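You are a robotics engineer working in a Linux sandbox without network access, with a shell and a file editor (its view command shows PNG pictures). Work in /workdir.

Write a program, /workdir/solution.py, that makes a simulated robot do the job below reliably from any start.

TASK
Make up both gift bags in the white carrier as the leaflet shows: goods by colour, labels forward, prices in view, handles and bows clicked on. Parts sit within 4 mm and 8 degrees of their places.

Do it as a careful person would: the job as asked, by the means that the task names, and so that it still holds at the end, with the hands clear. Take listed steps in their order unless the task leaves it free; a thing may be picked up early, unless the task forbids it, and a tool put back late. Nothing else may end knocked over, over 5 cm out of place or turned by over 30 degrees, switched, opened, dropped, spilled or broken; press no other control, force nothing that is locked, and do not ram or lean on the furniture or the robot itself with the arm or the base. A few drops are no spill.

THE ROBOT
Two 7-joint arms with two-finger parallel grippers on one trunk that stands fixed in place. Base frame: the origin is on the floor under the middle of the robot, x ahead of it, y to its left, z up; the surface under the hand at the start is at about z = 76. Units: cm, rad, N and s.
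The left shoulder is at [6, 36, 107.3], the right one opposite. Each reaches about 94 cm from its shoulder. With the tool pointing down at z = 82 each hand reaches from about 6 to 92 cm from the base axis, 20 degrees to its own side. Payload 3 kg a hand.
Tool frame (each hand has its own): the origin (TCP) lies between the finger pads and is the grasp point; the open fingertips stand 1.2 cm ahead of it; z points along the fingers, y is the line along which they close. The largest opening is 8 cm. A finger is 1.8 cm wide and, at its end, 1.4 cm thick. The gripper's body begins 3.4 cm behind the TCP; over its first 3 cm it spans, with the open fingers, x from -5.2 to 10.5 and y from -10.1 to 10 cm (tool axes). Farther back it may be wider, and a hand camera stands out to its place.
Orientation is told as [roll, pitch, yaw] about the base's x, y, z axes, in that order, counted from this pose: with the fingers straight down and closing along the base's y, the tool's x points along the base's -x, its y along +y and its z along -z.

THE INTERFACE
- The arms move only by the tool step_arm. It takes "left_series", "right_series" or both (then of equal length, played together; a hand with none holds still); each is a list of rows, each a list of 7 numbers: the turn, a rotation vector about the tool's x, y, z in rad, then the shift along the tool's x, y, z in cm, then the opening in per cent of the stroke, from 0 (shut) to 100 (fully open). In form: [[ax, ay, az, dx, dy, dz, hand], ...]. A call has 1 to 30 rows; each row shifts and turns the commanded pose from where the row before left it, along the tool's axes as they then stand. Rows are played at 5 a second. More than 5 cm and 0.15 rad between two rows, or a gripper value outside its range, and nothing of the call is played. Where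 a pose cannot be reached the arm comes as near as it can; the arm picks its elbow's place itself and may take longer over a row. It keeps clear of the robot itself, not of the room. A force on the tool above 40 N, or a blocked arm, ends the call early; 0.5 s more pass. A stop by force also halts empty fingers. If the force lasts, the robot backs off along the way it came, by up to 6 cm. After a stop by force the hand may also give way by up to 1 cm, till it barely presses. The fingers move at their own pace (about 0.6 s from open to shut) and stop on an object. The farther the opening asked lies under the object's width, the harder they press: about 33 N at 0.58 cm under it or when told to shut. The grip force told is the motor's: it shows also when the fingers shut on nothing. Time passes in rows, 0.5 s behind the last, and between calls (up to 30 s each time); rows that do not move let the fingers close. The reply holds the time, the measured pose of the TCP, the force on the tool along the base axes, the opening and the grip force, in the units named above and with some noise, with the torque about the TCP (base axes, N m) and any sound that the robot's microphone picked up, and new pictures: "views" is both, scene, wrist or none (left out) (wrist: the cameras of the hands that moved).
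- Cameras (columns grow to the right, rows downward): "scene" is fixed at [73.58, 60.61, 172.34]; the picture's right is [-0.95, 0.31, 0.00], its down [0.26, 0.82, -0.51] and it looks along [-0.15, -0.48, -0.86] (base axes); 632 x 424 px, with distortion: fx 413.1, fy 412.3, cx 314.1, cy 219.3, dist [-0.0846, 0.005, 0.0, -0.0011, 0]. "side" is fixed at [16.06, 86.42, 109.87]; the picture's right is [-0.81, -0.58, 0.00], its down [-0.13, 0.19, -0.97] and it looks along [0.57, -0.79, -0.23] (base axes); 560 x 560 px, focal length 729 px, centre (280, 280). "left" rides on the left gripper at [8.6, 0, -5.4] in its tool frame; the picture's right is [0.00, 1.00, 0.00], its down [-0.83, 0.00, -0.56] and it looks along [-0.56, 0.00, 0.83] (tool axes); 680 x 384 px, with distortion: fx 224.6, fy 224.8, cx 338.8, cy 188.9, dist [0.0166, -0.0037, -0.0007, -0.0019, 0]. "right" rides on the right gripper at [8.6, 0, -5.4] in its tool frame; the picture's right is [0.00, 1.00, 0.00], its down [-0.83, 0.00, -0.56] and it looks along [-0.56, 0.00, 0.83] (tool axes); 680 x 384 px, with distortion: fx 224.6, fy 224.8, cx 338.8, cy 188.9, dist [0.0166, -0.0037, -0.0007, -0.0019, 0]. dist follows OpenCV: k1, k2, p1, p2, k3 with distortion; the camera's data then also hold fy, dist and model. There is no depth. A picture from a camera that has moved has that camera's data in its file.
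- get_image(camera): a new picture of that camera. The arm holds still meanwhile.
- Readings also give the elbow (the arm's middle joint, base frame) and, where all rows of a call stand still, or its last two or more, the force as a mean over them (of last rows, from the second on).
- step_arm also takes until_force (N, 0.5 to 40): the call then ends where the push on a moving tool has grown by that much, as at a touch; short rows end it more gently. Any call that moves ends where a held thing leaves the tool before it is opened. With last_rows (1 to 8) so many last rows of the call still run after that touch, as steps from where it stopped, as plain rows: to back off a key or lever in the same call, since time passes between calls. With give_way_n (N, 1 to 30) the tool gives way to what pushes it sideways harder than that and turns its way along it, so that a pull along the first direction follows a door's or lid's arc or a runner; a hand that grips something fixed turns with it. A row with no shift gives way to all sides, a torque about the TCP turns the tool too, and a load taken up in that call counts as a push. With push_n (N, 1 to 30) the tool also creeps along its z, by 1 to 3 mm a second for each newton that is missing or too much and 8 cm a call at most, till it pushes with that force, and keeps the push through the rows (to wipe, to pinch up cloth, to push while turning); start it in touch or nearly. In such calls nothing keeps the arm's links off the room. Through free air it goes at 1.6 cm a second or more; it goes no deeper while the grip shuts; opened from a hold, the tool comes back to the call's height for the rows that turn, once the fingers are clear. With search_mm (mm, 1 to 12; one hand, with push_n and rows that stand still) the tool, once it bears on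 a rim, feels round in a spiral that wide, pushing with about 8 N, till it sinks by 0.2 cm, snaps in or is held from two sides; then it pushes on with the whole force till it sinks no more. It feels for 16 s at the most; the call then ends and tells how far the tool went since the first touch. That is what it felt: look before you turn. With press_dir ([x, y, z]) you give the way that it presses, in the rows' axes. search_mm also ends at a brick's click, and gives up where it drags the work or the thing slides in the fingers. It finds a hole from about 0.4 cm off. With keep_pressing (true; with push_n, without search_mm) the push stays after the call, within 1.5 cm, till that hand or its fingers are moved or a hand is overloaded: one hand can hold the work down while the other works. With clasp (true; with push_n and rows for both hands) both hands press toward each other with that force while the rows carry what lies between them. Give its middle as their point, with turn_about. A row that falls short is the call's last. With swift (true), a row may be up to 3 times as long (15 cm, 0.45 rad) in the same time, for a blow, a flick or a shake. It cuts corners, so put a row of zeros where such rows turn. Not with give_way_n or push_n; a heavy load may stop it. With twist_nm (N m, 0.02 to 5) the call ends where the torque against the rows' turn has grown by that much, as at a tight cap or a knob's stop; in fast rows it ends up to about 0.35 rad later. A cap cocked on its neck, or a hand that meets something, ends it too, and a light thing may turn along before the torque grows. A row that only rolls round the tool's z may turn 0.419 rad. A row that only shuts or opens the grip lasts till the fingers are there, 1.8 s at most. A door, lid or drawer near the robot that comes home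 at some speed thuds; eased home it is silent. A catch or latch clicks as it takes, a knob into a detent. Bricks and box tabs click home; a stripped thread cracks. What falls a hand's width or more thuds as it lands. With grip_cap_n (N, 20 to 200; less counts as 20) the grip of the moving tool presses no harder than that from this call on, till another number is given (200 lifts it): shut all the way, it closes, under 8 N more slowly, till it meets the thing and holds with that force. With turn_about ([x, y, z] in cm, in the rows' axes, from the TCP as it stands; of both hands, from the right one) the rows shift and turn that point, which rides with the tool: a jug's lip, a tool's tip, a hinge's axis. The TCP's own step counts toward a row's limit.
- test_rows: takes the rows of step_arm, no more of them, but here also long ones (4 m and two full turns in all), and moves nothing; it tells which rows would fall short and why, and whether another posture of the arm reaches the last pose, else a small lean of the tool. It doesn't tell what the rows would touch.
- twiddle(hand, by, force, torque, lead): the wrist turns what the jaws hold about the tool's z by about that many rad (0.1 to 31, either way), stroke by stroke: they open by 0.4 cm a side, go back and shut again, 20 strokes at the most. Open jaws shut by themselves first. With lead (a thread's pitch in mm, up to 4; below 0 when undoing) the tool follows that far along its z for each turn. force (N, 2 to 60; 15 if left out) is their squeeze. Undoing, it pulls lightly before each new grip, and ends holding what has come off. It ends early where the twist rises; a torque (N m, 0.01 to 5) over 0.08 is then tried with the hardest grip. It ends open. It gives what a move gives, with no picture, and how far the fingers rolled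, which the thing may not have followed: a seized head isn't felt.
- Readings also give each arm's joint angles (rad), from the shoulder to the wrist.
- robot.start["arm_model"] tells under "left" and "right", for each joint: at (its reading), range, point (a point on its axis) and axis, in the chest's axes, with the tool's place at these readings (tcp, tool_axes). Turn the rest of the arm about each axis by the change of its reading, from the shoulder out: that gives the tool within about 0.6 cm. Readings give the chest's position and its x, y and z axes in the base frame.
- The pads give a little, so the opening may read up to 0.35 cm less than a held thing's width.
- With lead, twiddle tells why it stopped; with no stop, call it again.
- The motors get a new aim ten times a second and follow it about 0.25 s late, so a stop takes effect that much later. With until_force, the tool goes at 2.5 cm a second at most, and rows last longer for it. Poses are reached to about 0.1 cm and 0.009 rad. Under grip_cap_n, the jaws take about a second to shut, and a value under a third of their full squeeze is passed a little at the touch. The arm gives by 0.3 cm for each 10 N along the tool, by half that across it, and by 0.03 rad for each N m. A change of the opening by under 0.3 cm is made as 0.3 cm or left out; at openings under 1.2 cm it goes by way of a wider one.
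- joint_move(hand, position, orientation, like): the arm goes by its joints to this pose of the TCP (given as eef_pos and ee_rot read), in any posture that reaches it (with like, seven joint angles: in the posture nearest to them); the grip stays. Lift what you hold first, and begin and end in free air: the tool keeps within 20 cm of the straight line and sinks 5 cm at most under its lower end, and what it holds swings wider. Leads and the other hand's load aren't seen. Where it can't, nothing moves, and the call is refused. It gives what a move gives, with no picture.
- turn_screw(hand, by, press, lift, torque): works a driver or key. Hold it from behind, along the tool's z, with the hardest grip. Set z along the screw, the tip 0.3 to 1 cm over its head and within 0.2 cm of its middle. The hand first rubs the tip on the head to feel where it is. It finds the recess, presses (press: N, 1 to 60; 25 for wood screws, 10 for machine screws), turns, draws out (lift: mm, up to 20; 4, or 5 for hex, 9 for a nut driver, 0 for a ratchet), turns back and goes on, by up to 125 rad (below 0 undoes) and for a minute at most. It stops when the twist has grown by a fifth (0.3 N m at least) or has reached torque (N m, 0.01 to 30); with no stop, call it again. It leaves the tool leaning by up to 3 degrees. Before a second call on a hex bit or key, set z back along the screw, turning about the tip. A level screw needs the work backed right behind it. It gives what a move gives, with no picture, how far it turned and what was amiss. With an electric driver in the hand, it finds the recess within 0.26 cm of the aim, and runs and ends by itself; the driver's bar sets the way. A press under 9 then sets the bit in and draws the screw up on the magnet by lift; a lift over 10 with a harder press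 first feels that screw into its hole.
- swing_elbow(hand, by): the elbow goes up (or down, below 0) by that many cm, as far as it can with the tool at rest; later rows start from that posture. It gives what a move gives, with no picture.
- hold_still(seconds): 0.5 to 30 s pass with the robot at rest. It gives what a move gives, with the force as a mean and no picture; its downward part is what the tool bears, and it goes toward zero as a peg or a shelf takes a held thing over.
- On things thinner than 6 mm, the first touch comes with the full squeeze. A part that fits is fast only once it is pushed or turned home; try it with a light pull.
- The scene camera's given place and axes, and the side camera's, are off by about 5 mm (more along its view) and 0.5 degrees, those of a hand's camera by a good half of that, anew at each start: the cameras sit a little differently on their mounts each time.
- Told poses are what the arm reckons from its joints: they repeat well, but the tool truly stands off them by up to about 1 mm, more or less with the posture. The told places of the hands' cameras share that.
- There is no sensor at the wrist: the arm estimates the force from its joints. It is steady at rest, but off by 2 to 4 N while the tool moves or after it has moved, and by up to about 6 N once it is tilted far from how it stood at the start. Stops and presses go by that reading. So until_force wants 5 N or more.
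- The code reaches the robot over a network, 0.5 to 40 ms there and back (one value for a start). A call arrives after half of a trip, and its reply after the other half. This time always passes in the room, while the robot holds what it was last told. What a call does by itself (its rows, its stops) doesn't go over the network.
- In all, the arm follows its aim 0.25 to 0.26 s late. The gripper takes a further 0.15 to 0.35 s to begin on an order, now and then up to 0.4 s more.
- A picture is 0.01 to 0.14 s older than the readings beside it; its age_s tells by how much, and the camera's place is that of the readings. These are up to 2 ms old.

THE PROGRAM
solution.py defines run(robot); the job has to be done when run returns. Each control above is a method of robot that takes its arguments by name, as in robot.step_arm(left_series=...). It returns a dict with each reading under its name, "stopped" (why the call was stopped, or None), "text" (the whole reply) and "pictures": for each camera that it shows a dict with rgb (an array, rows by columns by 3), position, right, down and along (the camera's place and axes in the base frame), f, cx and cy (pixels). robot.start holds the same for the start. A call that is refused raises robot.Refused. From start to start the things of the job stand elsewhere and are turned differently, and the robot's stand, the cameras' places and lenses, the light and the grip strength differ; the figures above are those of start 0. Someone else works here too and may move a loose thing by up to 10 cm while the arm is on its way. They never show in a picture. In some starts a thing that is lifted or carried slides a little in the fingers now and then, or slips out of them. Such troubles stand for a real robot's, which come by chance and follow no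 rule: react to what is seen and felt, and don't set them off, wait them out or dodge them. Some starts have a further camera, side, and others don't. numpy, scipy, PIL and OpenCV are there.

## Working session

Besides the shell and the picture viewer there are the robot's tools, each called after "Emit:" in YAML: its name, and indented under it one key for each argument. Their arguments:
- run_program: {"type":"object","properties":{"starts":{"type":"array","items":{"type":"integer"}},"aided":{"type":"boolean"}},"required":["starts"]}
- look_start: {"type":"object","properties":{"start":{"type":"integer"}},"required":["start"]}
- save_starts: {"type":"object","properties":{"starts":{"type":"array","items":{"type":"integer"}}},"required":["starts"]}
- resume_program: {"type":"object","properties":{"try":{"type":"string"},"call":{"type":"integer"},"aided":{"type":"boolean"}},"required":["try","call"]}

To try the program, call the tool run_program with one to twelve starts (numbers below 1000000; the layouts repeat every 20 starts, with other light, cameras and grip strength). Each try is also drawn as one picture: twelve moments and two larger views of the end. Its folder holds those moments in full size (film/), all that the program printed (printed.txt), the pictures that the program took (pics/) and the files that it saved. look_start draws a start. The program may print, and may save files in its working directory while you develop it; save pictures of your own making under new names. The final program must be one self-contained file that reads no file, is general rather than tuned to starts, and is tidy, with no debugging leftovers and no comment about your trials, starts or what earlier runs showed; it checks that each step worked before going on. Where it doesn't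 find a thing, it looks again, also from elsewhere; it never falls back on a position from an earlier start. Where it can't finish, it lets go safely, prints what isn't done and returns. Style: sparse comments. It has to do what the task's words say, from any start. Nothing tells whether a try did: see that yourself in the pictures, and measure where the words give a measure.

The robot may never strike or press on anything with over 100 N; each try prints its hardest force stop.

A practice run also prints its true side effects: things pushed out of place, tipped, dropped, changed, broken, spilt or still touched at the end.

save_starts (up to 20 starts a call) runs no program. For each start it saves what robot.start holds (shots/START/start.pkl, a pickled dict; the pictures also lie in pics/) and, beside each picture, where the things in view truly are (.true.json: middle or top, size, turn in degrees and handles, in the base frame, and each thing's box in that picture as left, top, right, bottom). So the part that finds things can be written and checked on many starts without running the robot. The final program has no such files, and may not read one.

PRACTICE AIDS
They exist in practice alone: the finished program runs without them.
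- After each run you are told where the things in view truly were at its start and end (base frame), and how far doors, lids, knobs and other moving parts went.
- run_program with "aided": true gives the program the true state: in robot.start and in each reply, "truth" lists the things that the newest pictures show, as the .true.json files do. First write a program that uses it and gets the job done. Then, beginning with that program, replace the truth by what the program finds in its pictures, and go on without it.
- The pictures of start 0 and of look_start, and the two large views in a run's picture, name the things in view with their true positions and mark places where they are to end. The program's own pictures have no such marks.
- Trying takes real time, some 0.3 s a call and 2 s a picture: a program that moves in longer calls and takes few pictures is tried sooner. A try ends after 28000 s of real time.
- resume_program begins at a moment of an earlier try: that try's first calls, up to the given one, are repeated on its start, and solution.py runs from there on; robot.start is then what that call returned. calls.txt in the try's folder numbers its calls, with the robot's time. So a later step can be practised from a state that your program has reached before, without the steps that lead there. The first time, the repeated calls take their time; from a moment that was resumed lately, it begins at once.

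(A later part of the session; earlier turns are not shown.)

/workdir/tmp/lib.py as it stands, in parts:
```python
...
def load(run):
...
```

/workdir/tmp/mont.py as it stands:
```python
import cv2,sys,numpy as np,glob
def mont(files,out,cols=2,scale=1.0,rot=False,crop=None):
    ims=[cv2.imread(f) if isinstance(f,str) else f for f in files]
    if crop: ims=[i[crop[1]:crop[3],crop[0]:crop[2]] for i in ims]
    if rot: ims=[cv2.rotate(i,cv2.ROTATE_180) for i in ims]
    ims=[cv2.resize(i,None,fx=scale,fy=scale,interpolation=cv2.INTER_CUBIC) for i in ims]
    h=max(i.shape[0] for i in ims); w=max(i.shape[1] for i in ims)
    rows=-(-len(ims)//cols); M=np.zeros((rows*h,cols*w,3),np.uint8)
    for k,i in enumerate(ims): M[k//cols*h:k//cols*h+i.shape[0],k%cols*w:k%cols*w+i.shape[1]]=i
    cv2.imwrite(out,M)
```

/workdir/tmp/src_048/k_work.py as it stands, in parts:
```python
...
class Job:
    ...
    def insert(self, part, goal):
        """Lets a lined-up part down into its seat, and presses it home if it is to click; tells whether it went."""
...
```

View /workdir/tmp/end048_0.png

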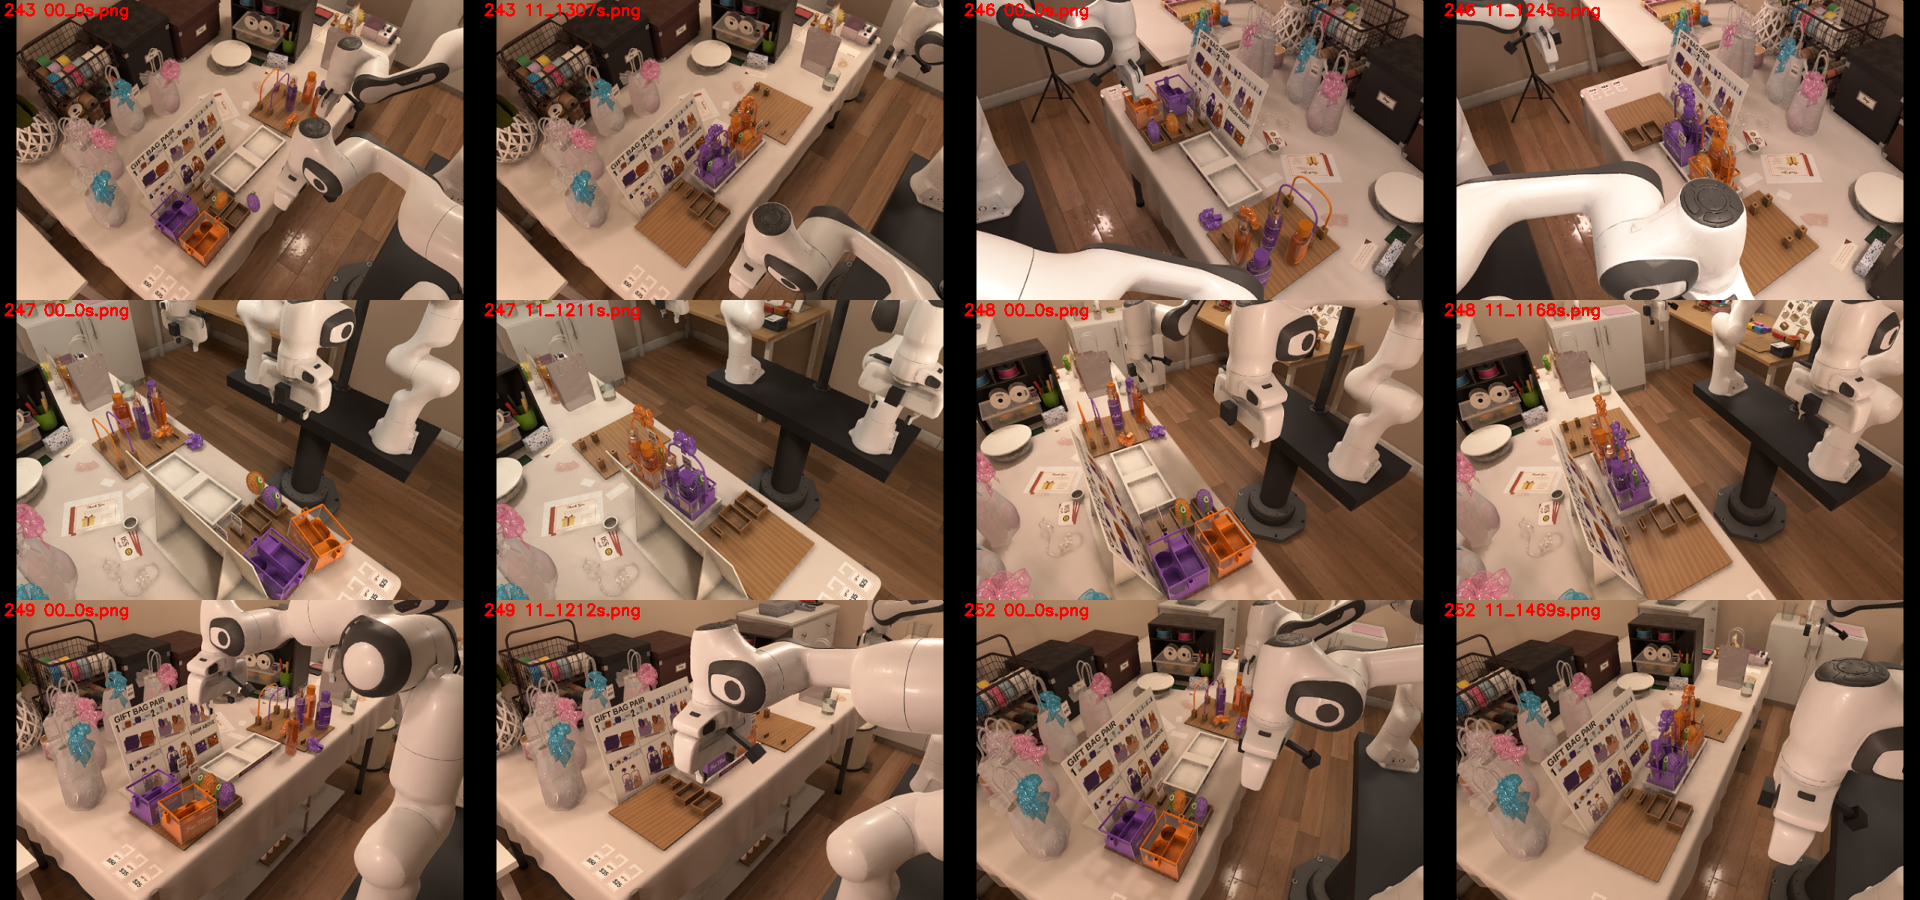

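View /workdir/tmp/end048_1.png

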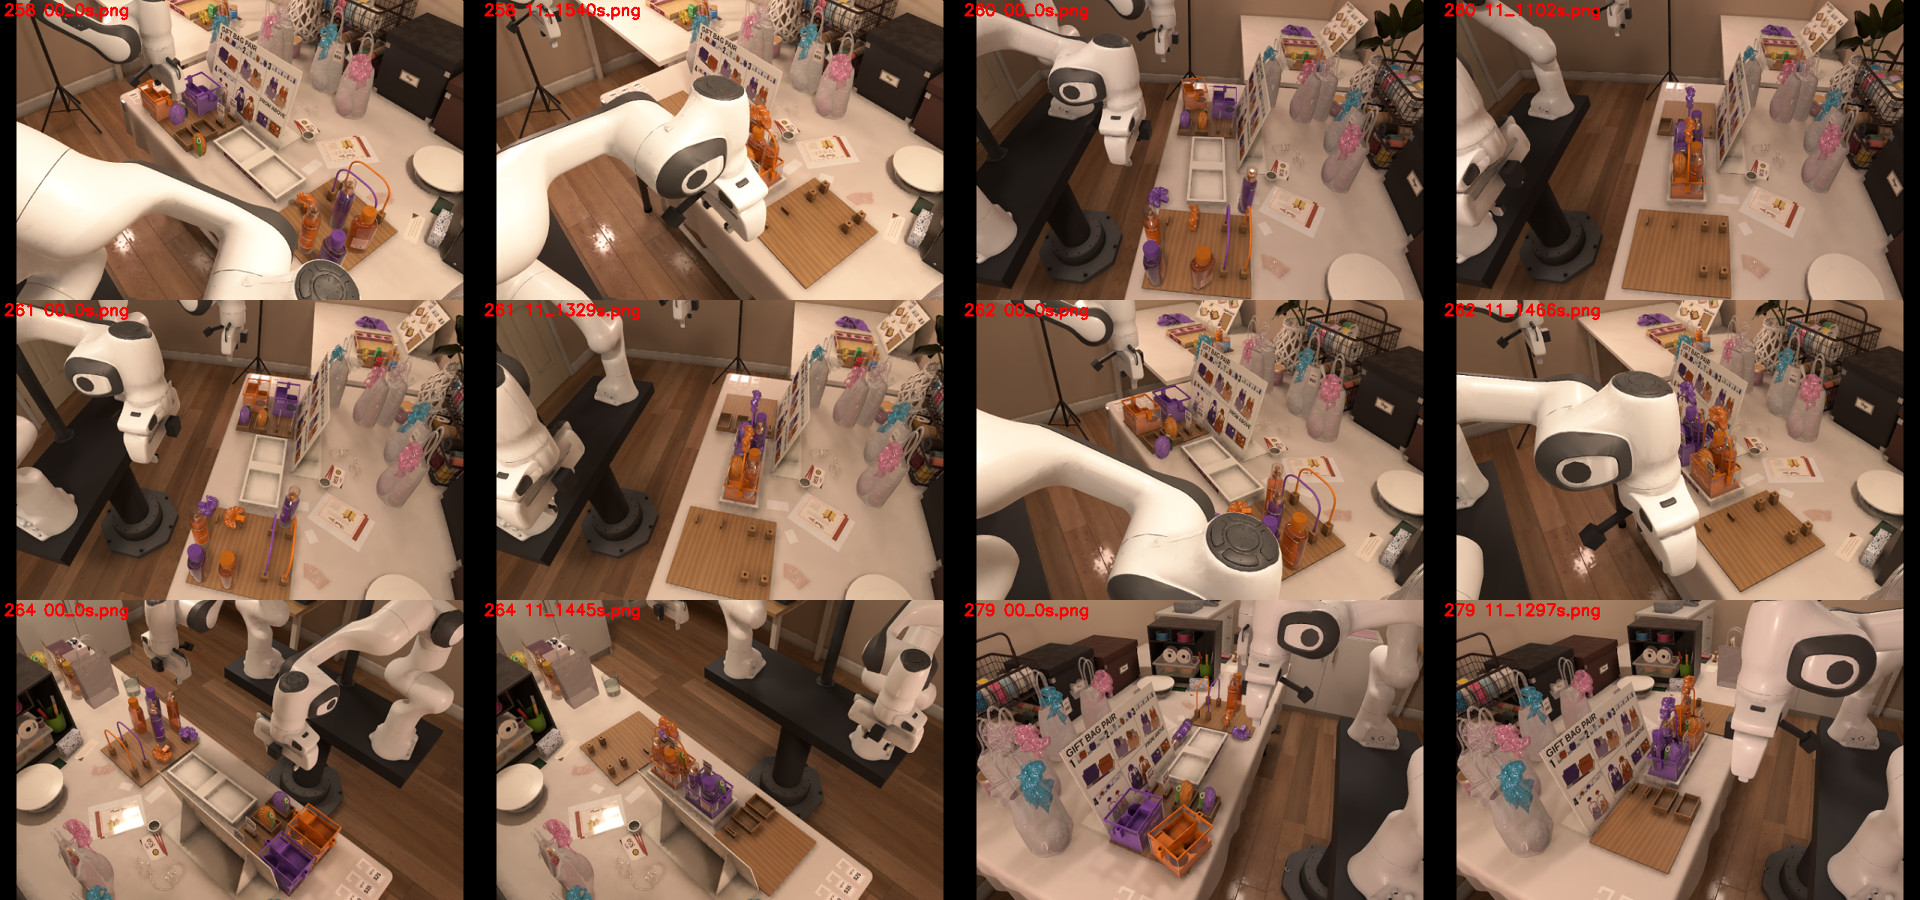

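View /workdir/runs/048_start264/film.png

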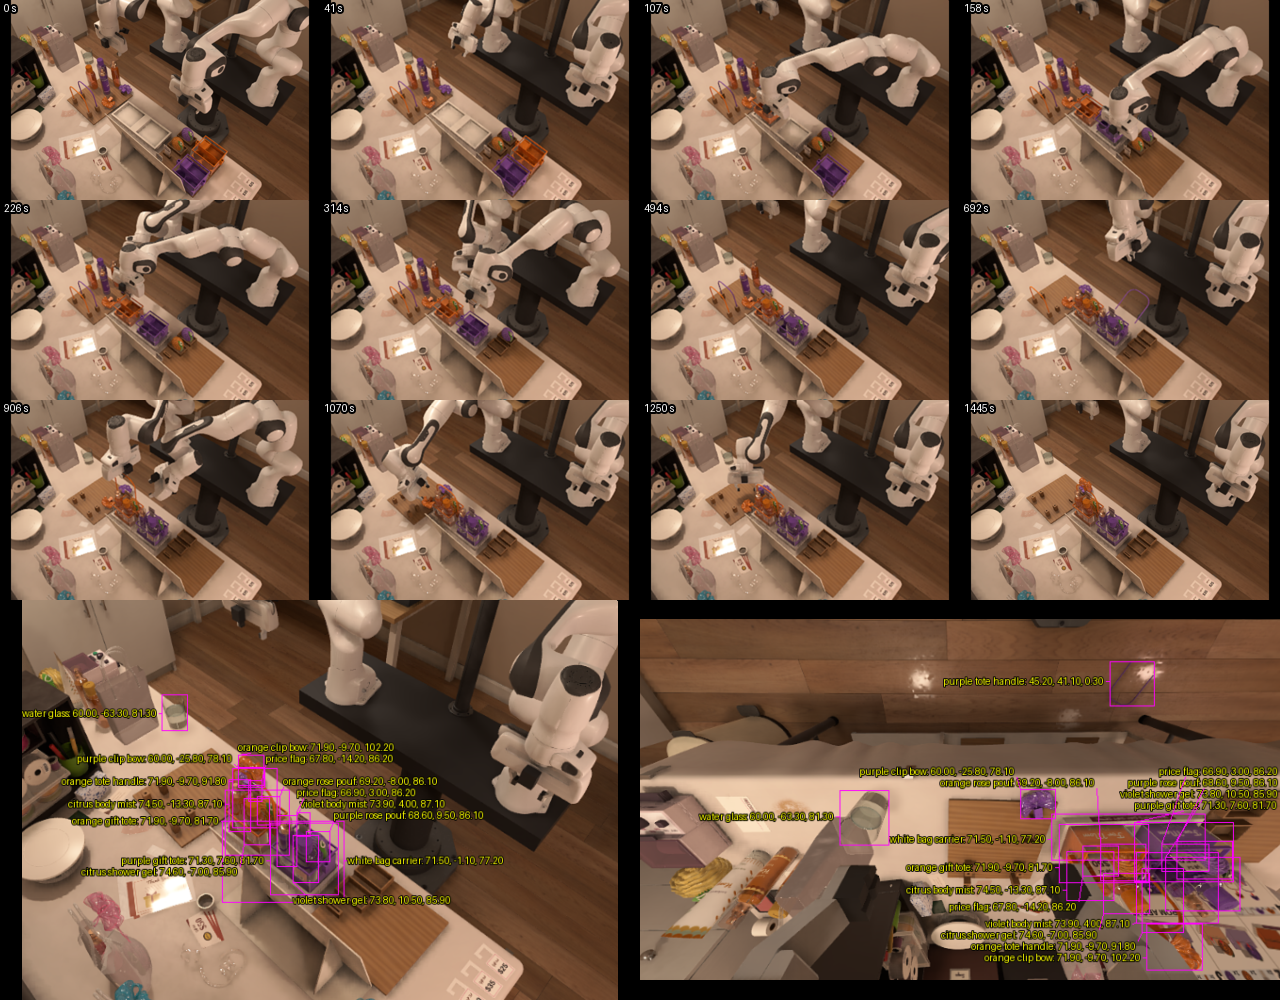

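```bash
cd /workdir && awk '$2>665 && $2<800' runs/048_start264/calls.txt | tr '\n' ';' ; echo; ls runs/048_start264/pics | grep png | tr '\n' ' '
```

```text
316 667.9 s step_arm;317 671.8 s step_arm;318 673.8 s joint_move;319 676.8 s step_arm;320 676.8 s get_image;321 678.0 s step_arm;322 679.9 s step_arm;323 681.8 s step_arm;324 683.1 s step_arm;325 685.0 s step_arm;326 685.0 s get_image;327 686.4 s step_arm;328 686.4 s get_image;329 687.5 s step_arm;330 692.3 s step_arm;331 693.4 s step_arm;332 694.7 s step_arm;333 696.6 s step_arm;334 700.5 s step_arm;335 704.6 s step_arm;336 704.6 s get_image;337 711.6 s step_arm;338 713.1 s step_arm;339 713.1 s get_image;340 728.3 s step_arm;341 732.5 s step_arm;342 732.5 s get_image;343 736.8 s step_arm;344 736.8 s get_image;345 744.3 s step_arm;346 747.0 s step_arm;347 747.0 s get_image;348 751.7 s step_arm;349 754.1 s step_arm;350 754.1 s get_image;351 756.5 s step_arm;352 756.5 s get_image;353 761.1 s step_arm;354 761.1 s get_image;355 766.8 s step_arm;356 766.8 s get_image;357 772.8 s step_arm;358 772.8 s get_image;359 777.0 s step_arm;360 777.0 s get_image;361 781.2 s step_arm;362 781.3 s get_image;363 783.6 s step_arm;364 785.9 s step_arm;365 785.9 s get_image;366 788.3 s step_arm;367 788.3 s get_image;368 792.9 s step_arm;369 792.9 s get_image;370 797.1 s step_arm;371 797.1 s get_image;
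000_left.png 000_right.png 000_scene.png 000_side.png 006_left.png 008_left.png 011_left.png 013_left.png 016_left.png 018_left.png 021_left.png 023_left.png 027_right.png 029_right.png 032_right.png 035_right.png 037_right.png 040_right.png 042_right.png 045_right.png 049_left.png 058_left.png 060_right.png 063_right.png 075_left.png 076_right.png 080_left.png 089_left.png 091_right.png 094_right.png 105_left.png 106_right.png 110_left.png 118_left.png 120_right.png 124_right.png 135_left.png 136_right.png 141_left.png 150_left.png 152_right.png 155_right.png 166_left.png 167_right.png 170_left.png 178_left.png 180_right.png 184_right.png 194_left.png 195_right.png 199_left.png 206_left.png 209_right.png 212_right.png 223_left.png 224_right.png 228_right.png 236_right.png 238_left.png 241_left.png 251_left.png 252_right.png 256_right.png 263_right.png 265_left.png 268_left.png 278_left.png 279_right.png 285_right.png 293_right.png 295_left.png 299_left.png 309_left.png 310_right.png 315_right.png 320_right.png 323_right.png 325_right.png 328_right.png 331_right.png 334_right.png 342_right.png 344_left.png 346_left.png 357_left.png 358_right.png 363_right.png 369_right.png 371_right.png 380_left.png 383_left.png 387_right.png 389_right.png 392_right.png 395_left.png 397_left.png 399_left.png 401_left.png 404_left.png 406_left.png 408_left.png 411_right.png 413_right.png 415_right.png 417_right.png 419_right.png 421_right.png 423_right.png 426_right.png 429_right.png 435_right.png 437_right.png 439_right.png 441_left.png 443_left.png 445_left.png 446_right.png 456_left.png 458_right.png 460_right.png 462_left.png 463_right.png 472_right.png 475_left.png 479_left.png 489_left.png 490_right.png 496_left.png 498_left.png 500_left.png 502_left.png 504_left.png 506_left.png 508_left.png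 510_left.png 513_right.png 515_right.png 517_right.png 519_right.png 521_right.png 523_right.png 525_right.png 527_right.png 531_left.png 533_left.png 535_left.png 537_left.png 539_left.png 541_left.png 543_left.png 545_left.png 548_right.png 550_right.png 552_right.png 554_right.png 556_right.png 558_right.png 560_right.png 562_right.png 566_right.png 568_right.png 570_right.png 572_right.png 575_right.png 577_right.png 596_right.png 598_right.png 600_right.png 602_right.png 605_right.png 608_left.png 610_left.png 612_left.png 614_left.png 616_left.png 618_left.png 620_left.png 622_left.png 626_right.png 628_right.png 630_right.png 632_right.png 634_right.png 636_right.png 638_right.png 640_right.png 643_right.png 645_right.png 648_right.png 651_right.png 653_right.png 655_right.png 672_right.png 674_right.png 676_right.png 680_right.png 682_right.png 684_right.png 692_right.png 694_left.png 696_left.png 699_left.png 700_right.png 711_left.png 713_right.png 715_right.png 719_right.png 729_left.png 730_right.png 
```

```bash
cd /workdir && grep -c get_image runs/048_start264/calls.txt; ls runs/048_start264/pics | grep png | grep -v ^000 | wc -l; python - <<'EOF'
import sys,glob,cv2,json
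sys.path.insert(0,'tmp')
from mont import mont
d='runs/048_start264'
calls=[l.split() for l in open(d+'/calls.txt') if 'get_image' in l]
fs=[f for f in sorted(glob.glob(d+'/pics/*.png')) if '/000' not in f]
ims=[]
for c,f in zip(calls,fs):
    if 684<float(c[1])<785:
        j=json.load(open(f[:-4]+'.json'))
        print(c[:2],f[-14:],{k:v for k,v in j.items() if k in('position',)})
        im=cv2.rotate(cv2.imread(f),cv2.ROTATE_180); cv2.putText(im,c[1]+' '+f.split('/')[-1],(5,20),0,0.7,(0,0,255),2); ims.append(im)
mont(ims[:15],'tmp/m264.png',cols=3,scale=0.9)
EOF
```

```text
205
205
['326', '685.0'] /369_right.png {'position': [81.85, -42.41, 101.03]}
['328', '686.4'] /371_right.png {'position': [81.84, -42.39, 103.49]}
['336', '704.6'] s/380_left.png {'position': [44.19, 11.6, 100.47]}
['339', '713.1'] s/383_left.png {'position': [65.19, 27.84, 95.24]}
['342', '732.5'] /387_right.png {'position': [67.04, -19.91, 100.54]}
['344', '736.8'] /389_right.png {'position': [35.01, -6.64, 100.53]}
['347', '747.0'] /392_right.png {'position': [74.98, -7.8, 107.74]}
['350', '754.1'] s/395_left.png {'position': [44.01, 52.05, 105.02]}
['352', '756.5'] s/397_left.png {'position': [61.99, 45.98, 113.04]}
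['354', '761.1'] s/399_left.png {'position': [37.03, 26.01, 100.02]}
['356', '766.8'] s/401_left.png {'position': [66.02, 21.97, 113.95]}
['358', '772.8'] s/404_left.png {'position': [46.03, 3.95, 103.93]}
['360', '777.0'] s/406_left.png {'position': [43.05, 15.95, 102.99]}
['362', '781.3'] s/408_left.png {'position': [56.05, 33.86, 115.98]}
```

View /workdir/tmp/m264.png

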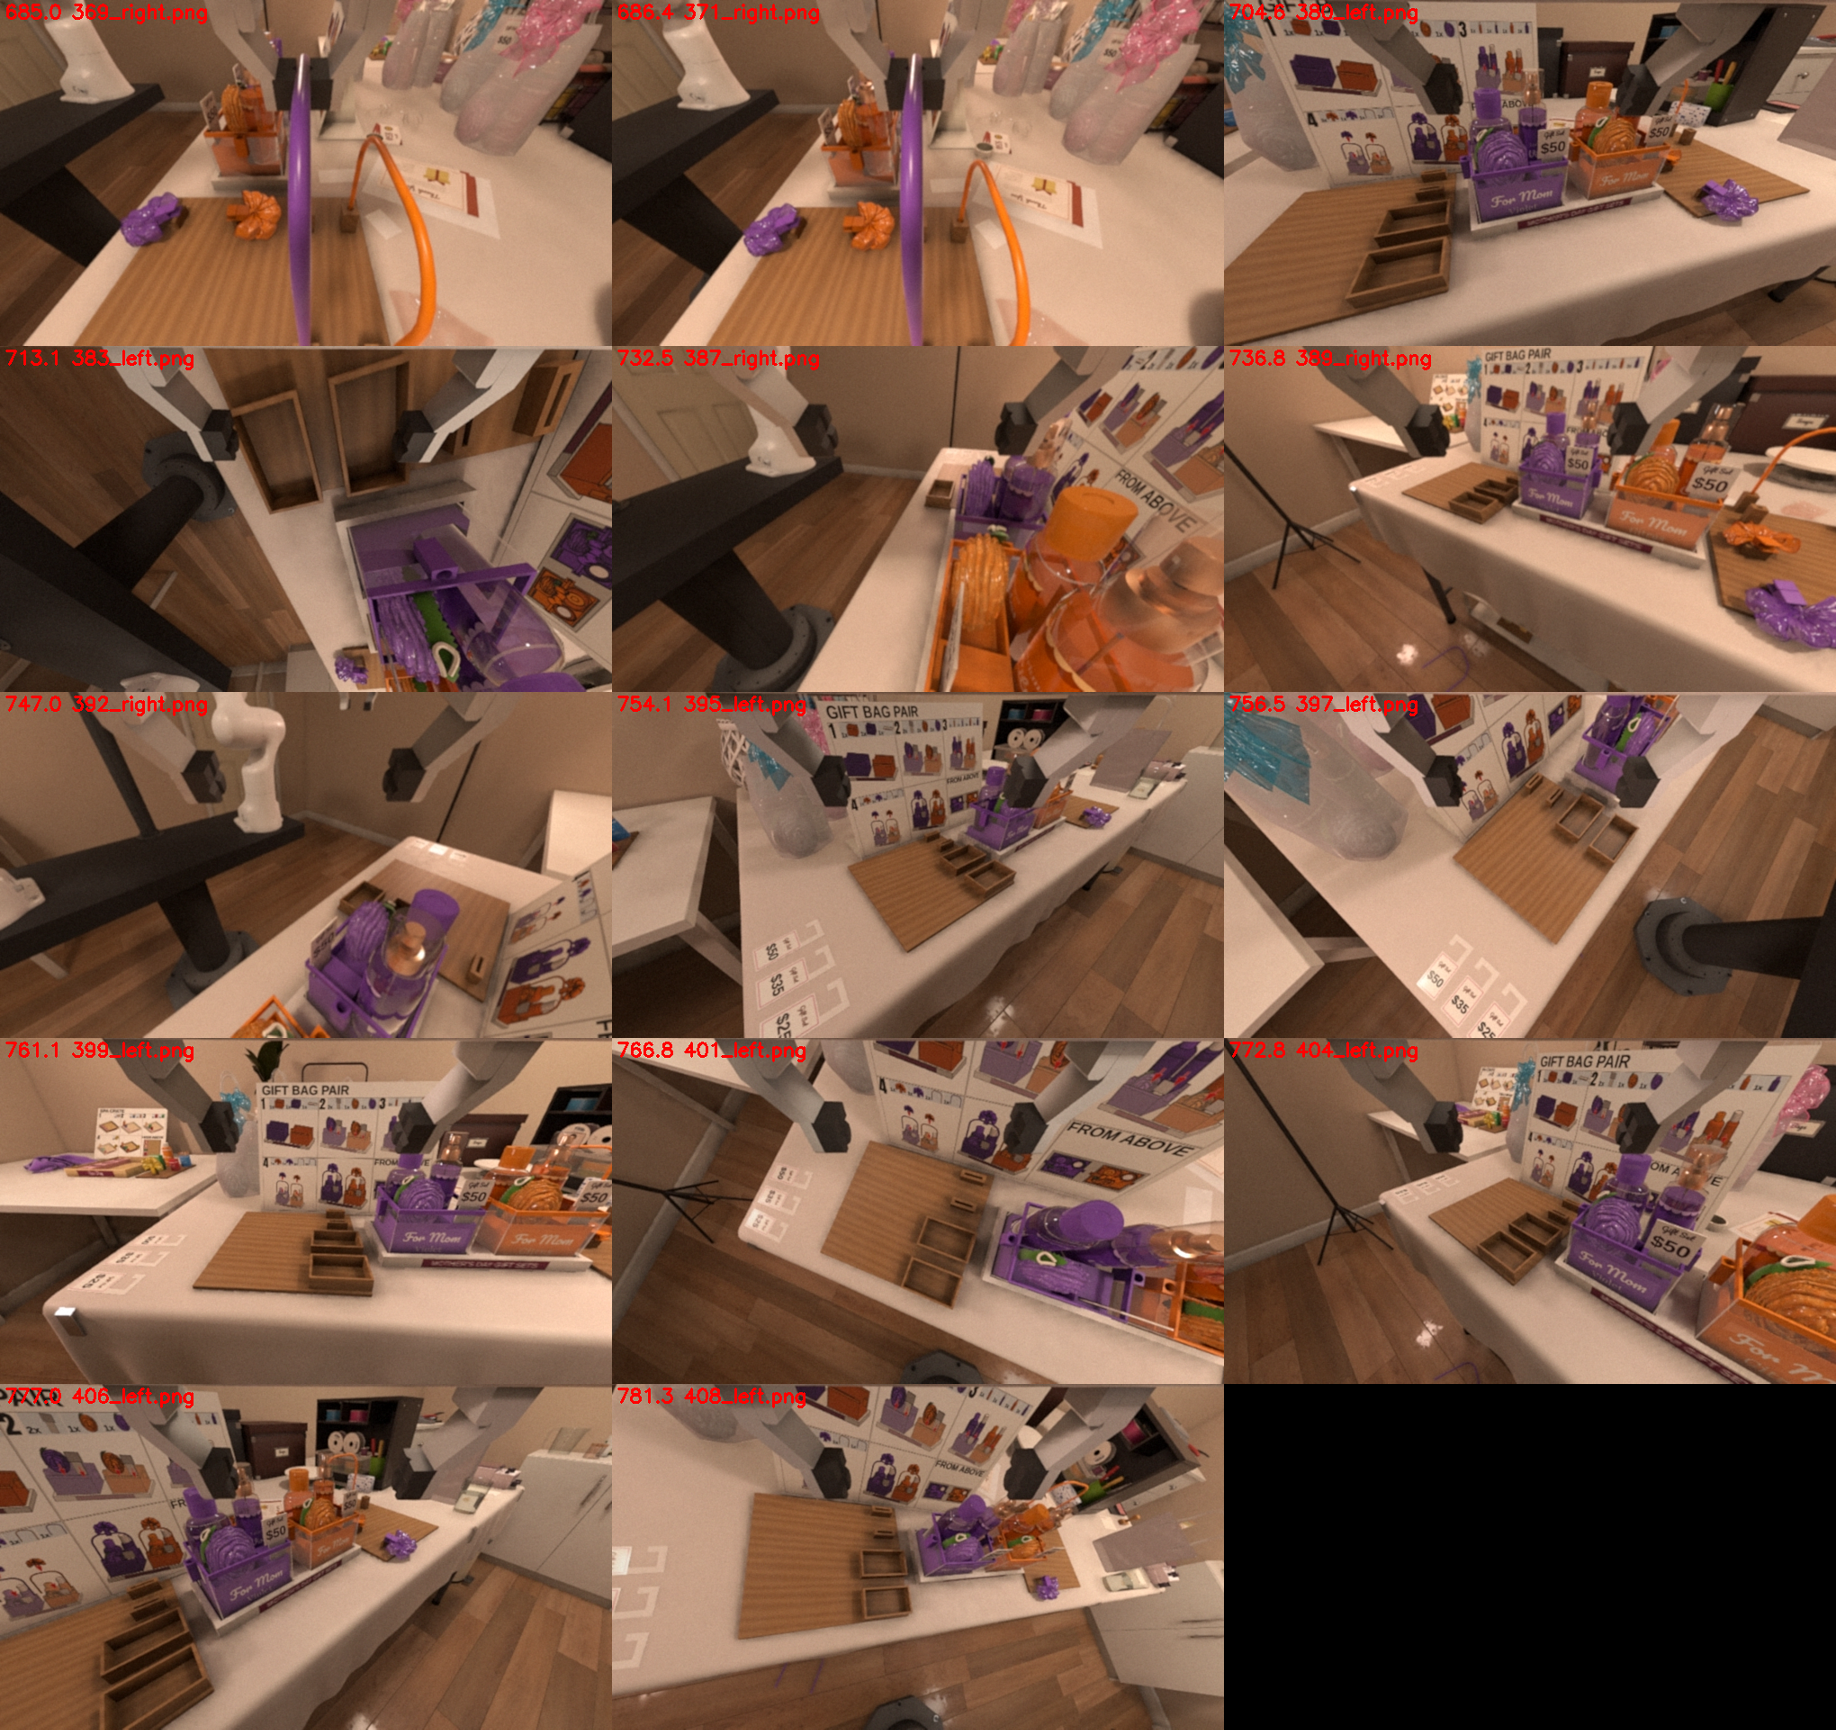

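```bash
cd /workdir && python - <<'EOF'
import cv2,glob
f=glob.glob('runs/048_start264/film/*_692s.png')[0]
im=cv2.imread(f)[20:330,150:500]
cv2.imwrite('tmp/m264b.png',cv2.resize(im,None,fx=3,fy=3,interpolation=cv2.INTER_CUBIC))
EOF
cat build.sh; ls src; awk '$2>200 && $2<620' runs/048_start258/calls.txt | tr '\n' ';' | sed 's/ s step_arm//g; s/ s get_image/ IMG/g'
```

```text
#!/bin/bash
# build.sh -> final solution.py ; build.sh dev [FILE...] -> with dev helpers ; build.sh resume RUNDIR CALL [FILE...]
cd /workdir
if [ "$1" = dev ]; then shift; cat src/[a-m]_*.py src/x_dev.py "$@" > solution.py
elif [ "$1" = resume ]; then (cat src/[a-m]_*.py src/x_dev.py; echo "RESUME=('/workdir/runs/$2',$3)"; shift 3; cat /dev/null "$@") > solution.py
else cat src/[a-m]_*.py > solution.py; fi
python -c "import ast;ast.parse(open('/workdir/solution.py').read())" && wc -l solution.py
a_geom.py
b_shapes.py
b_templates.py
c_parts.py
d_sight.py
e1.py
e2.py
e3.py
e4.py
e5.py
e6.py
e_calib.py
f_find.py
g_motion.py
h_plan.py
i_look.py
j_track.py
k_work.py
m_main.py
x_adopt.py
x_dev.py
x_drop.py
x_explore.py
x_only.py
x_shed.py
x_stop.py
xlib.py
95 204.7;96 204.7 IMG;97 210.4;98 210.4 IMG;99 219.8;100 226.5;101 230.4;102 230.4 IMG;103 231.8;104 232.8;105 234.5;106 235.8;107 237.7;108 239.4;109 241.8;110 243.1;111 244.8;112 244.8 IMG;113 244.8 IMG;114 251.9;115 258.4;116 263.1;117 263.2 IMG;118 267.5;119 267.5 IMG;120 274.2;121 276.7;122 276.7 IMG;123 287.0;124 287.0 IMG;125 288.1;126 290.3;127 292.2;128 294.1;129 295.6;130 302.4;131 303.8;132 303.8 IMG;133 309.2;134 310.2;135 312.1;136 313.4;137 315.3;138 316.4;139 318.9;140 321.5;141 322.6;142 323.6;143 323.6 IMG;144 329.4;145 330.3;146 332.2;147 333.6;148 335.5;149 336.8;150 339.3;151 341.8;152 342.9;153 344.0;154 344.0 IMG;155 349.4;156 350.3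;157 352.2;158 353.5;159 355.4;160 356.7;161 359.3;162 361.8;163 362.9;164 364.0;165 364.0 IMG;166 369.8;167 370.7;168 372.6;169 373.9;170 375.9;171 377.2;172 379.7;173 382.4;174 383.5;175 384.6;176 384.6 IMG;177 390.6;178 391.5;179 393.4;180 394.7;181 396.6;182 397.7;183 400.4;184 403.0;185 410.5;186 411.4;187 413.0;188 416.0;189 417.3;190 419.2;191 423.3;192 426.0 s joint_move;193 430.4;194 430.4 IMG;195 431.6;196 433.5;197 435.2;198 437.0;199 438.5;200 439.8;201 443.8;202 443.8 IMG;203 448.3;204 448.3 IMG;205 455.2;206 455.9;207 455.9 IMG;208 457.3;209 458.2;210 460.1;211 461.7;212 463.6;213 464.9;214 467.0;215 468.3;216 470.2;217 470.2 IMG;218 470.3 IMG;219 474.5;220 481.1;221 481.8;222 481.8 IMG;223 483.0;224 484.9;225 486.8;226 488.6;227 490.1;228 494.9;229 494.9 IMG;230 499.1;231 499.1 IMG;232 506.0;233 509.9;234 509.9 IMG;235 511.3;236 512.2;237 514.1;238 515.4;239 517.3;240 518.6;241 520.8;242 522.4;243 524.1;244 524.1 IMG;245 524.1 IMG;246 528.4;247 534.6;248 537.8;249 537.8 IMG;250 543.3;251 543.3 IMG;252 548.5;253 548.5 IMG;254 552.5;255 552.5 IMG;256 559.0;257 559.0 IMG;258 561.8;259 563.8 s joint_move;260 564.7;261 567.1;262 567.1 IMG;263 569.5;264 569.5 IMG;265 573.5;266 573.5 IMG;267 577.4;268 577.4 IMG;269 581.0;270 581.0 IMG;271 584.0;272 584.0 IMG;273 586.8;274 586.8 IMG;275 589.3;276 589.4 IMG;277 591.5;278 593.9;279 593.9 IMG;280 596.2;281 596.2 IMG;282 600.9;283 600.9 IMG;284 605.0;285 605.0 IMG;286 608.4;287 608.4 IMG;288 611.4;289 611.4 IMG;290 614.2;291 614.2 IMG;292 616.8;293 616.8 IMG;294 619.7;
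```

View /workdir/tmp/m264b.png

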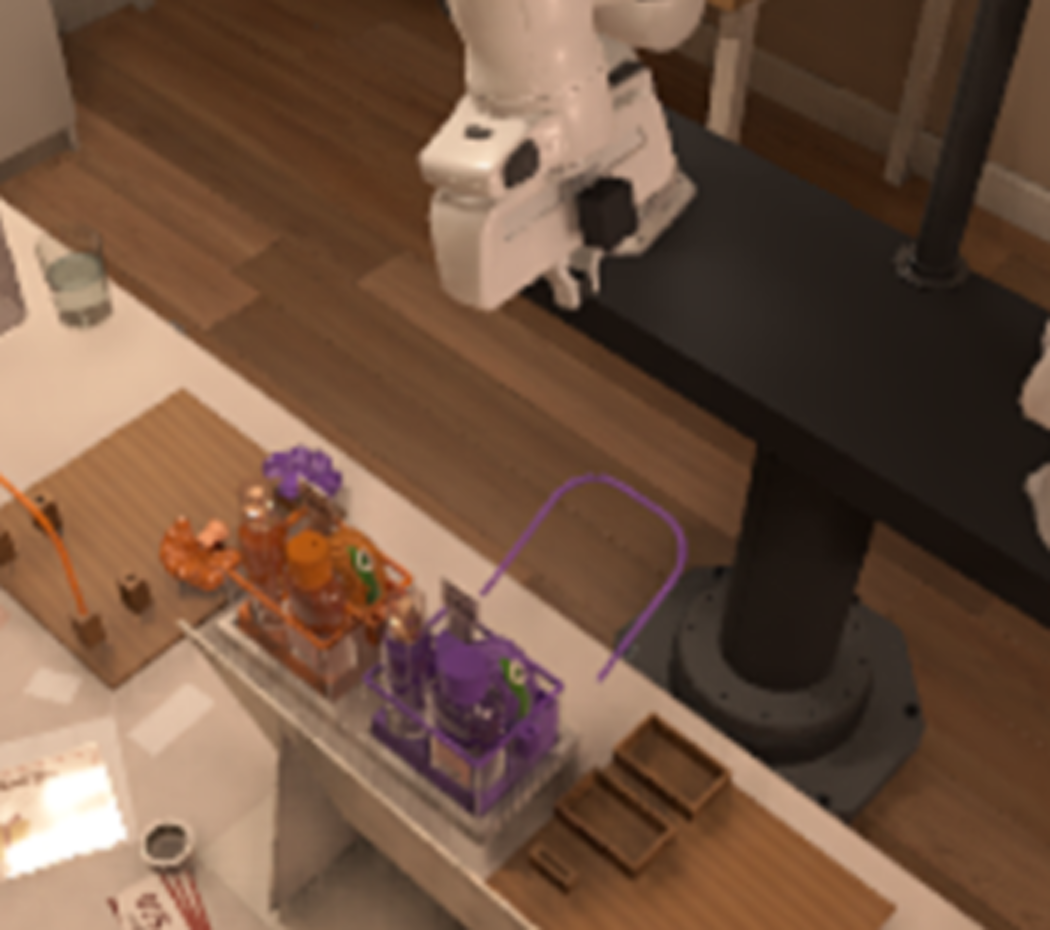

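```bash
cd /workdir && cmp solution.py runs/048_start279/solution.py && echo "solution.py is the file that was tried"
```

```text
solution.py is the file that was tried
```

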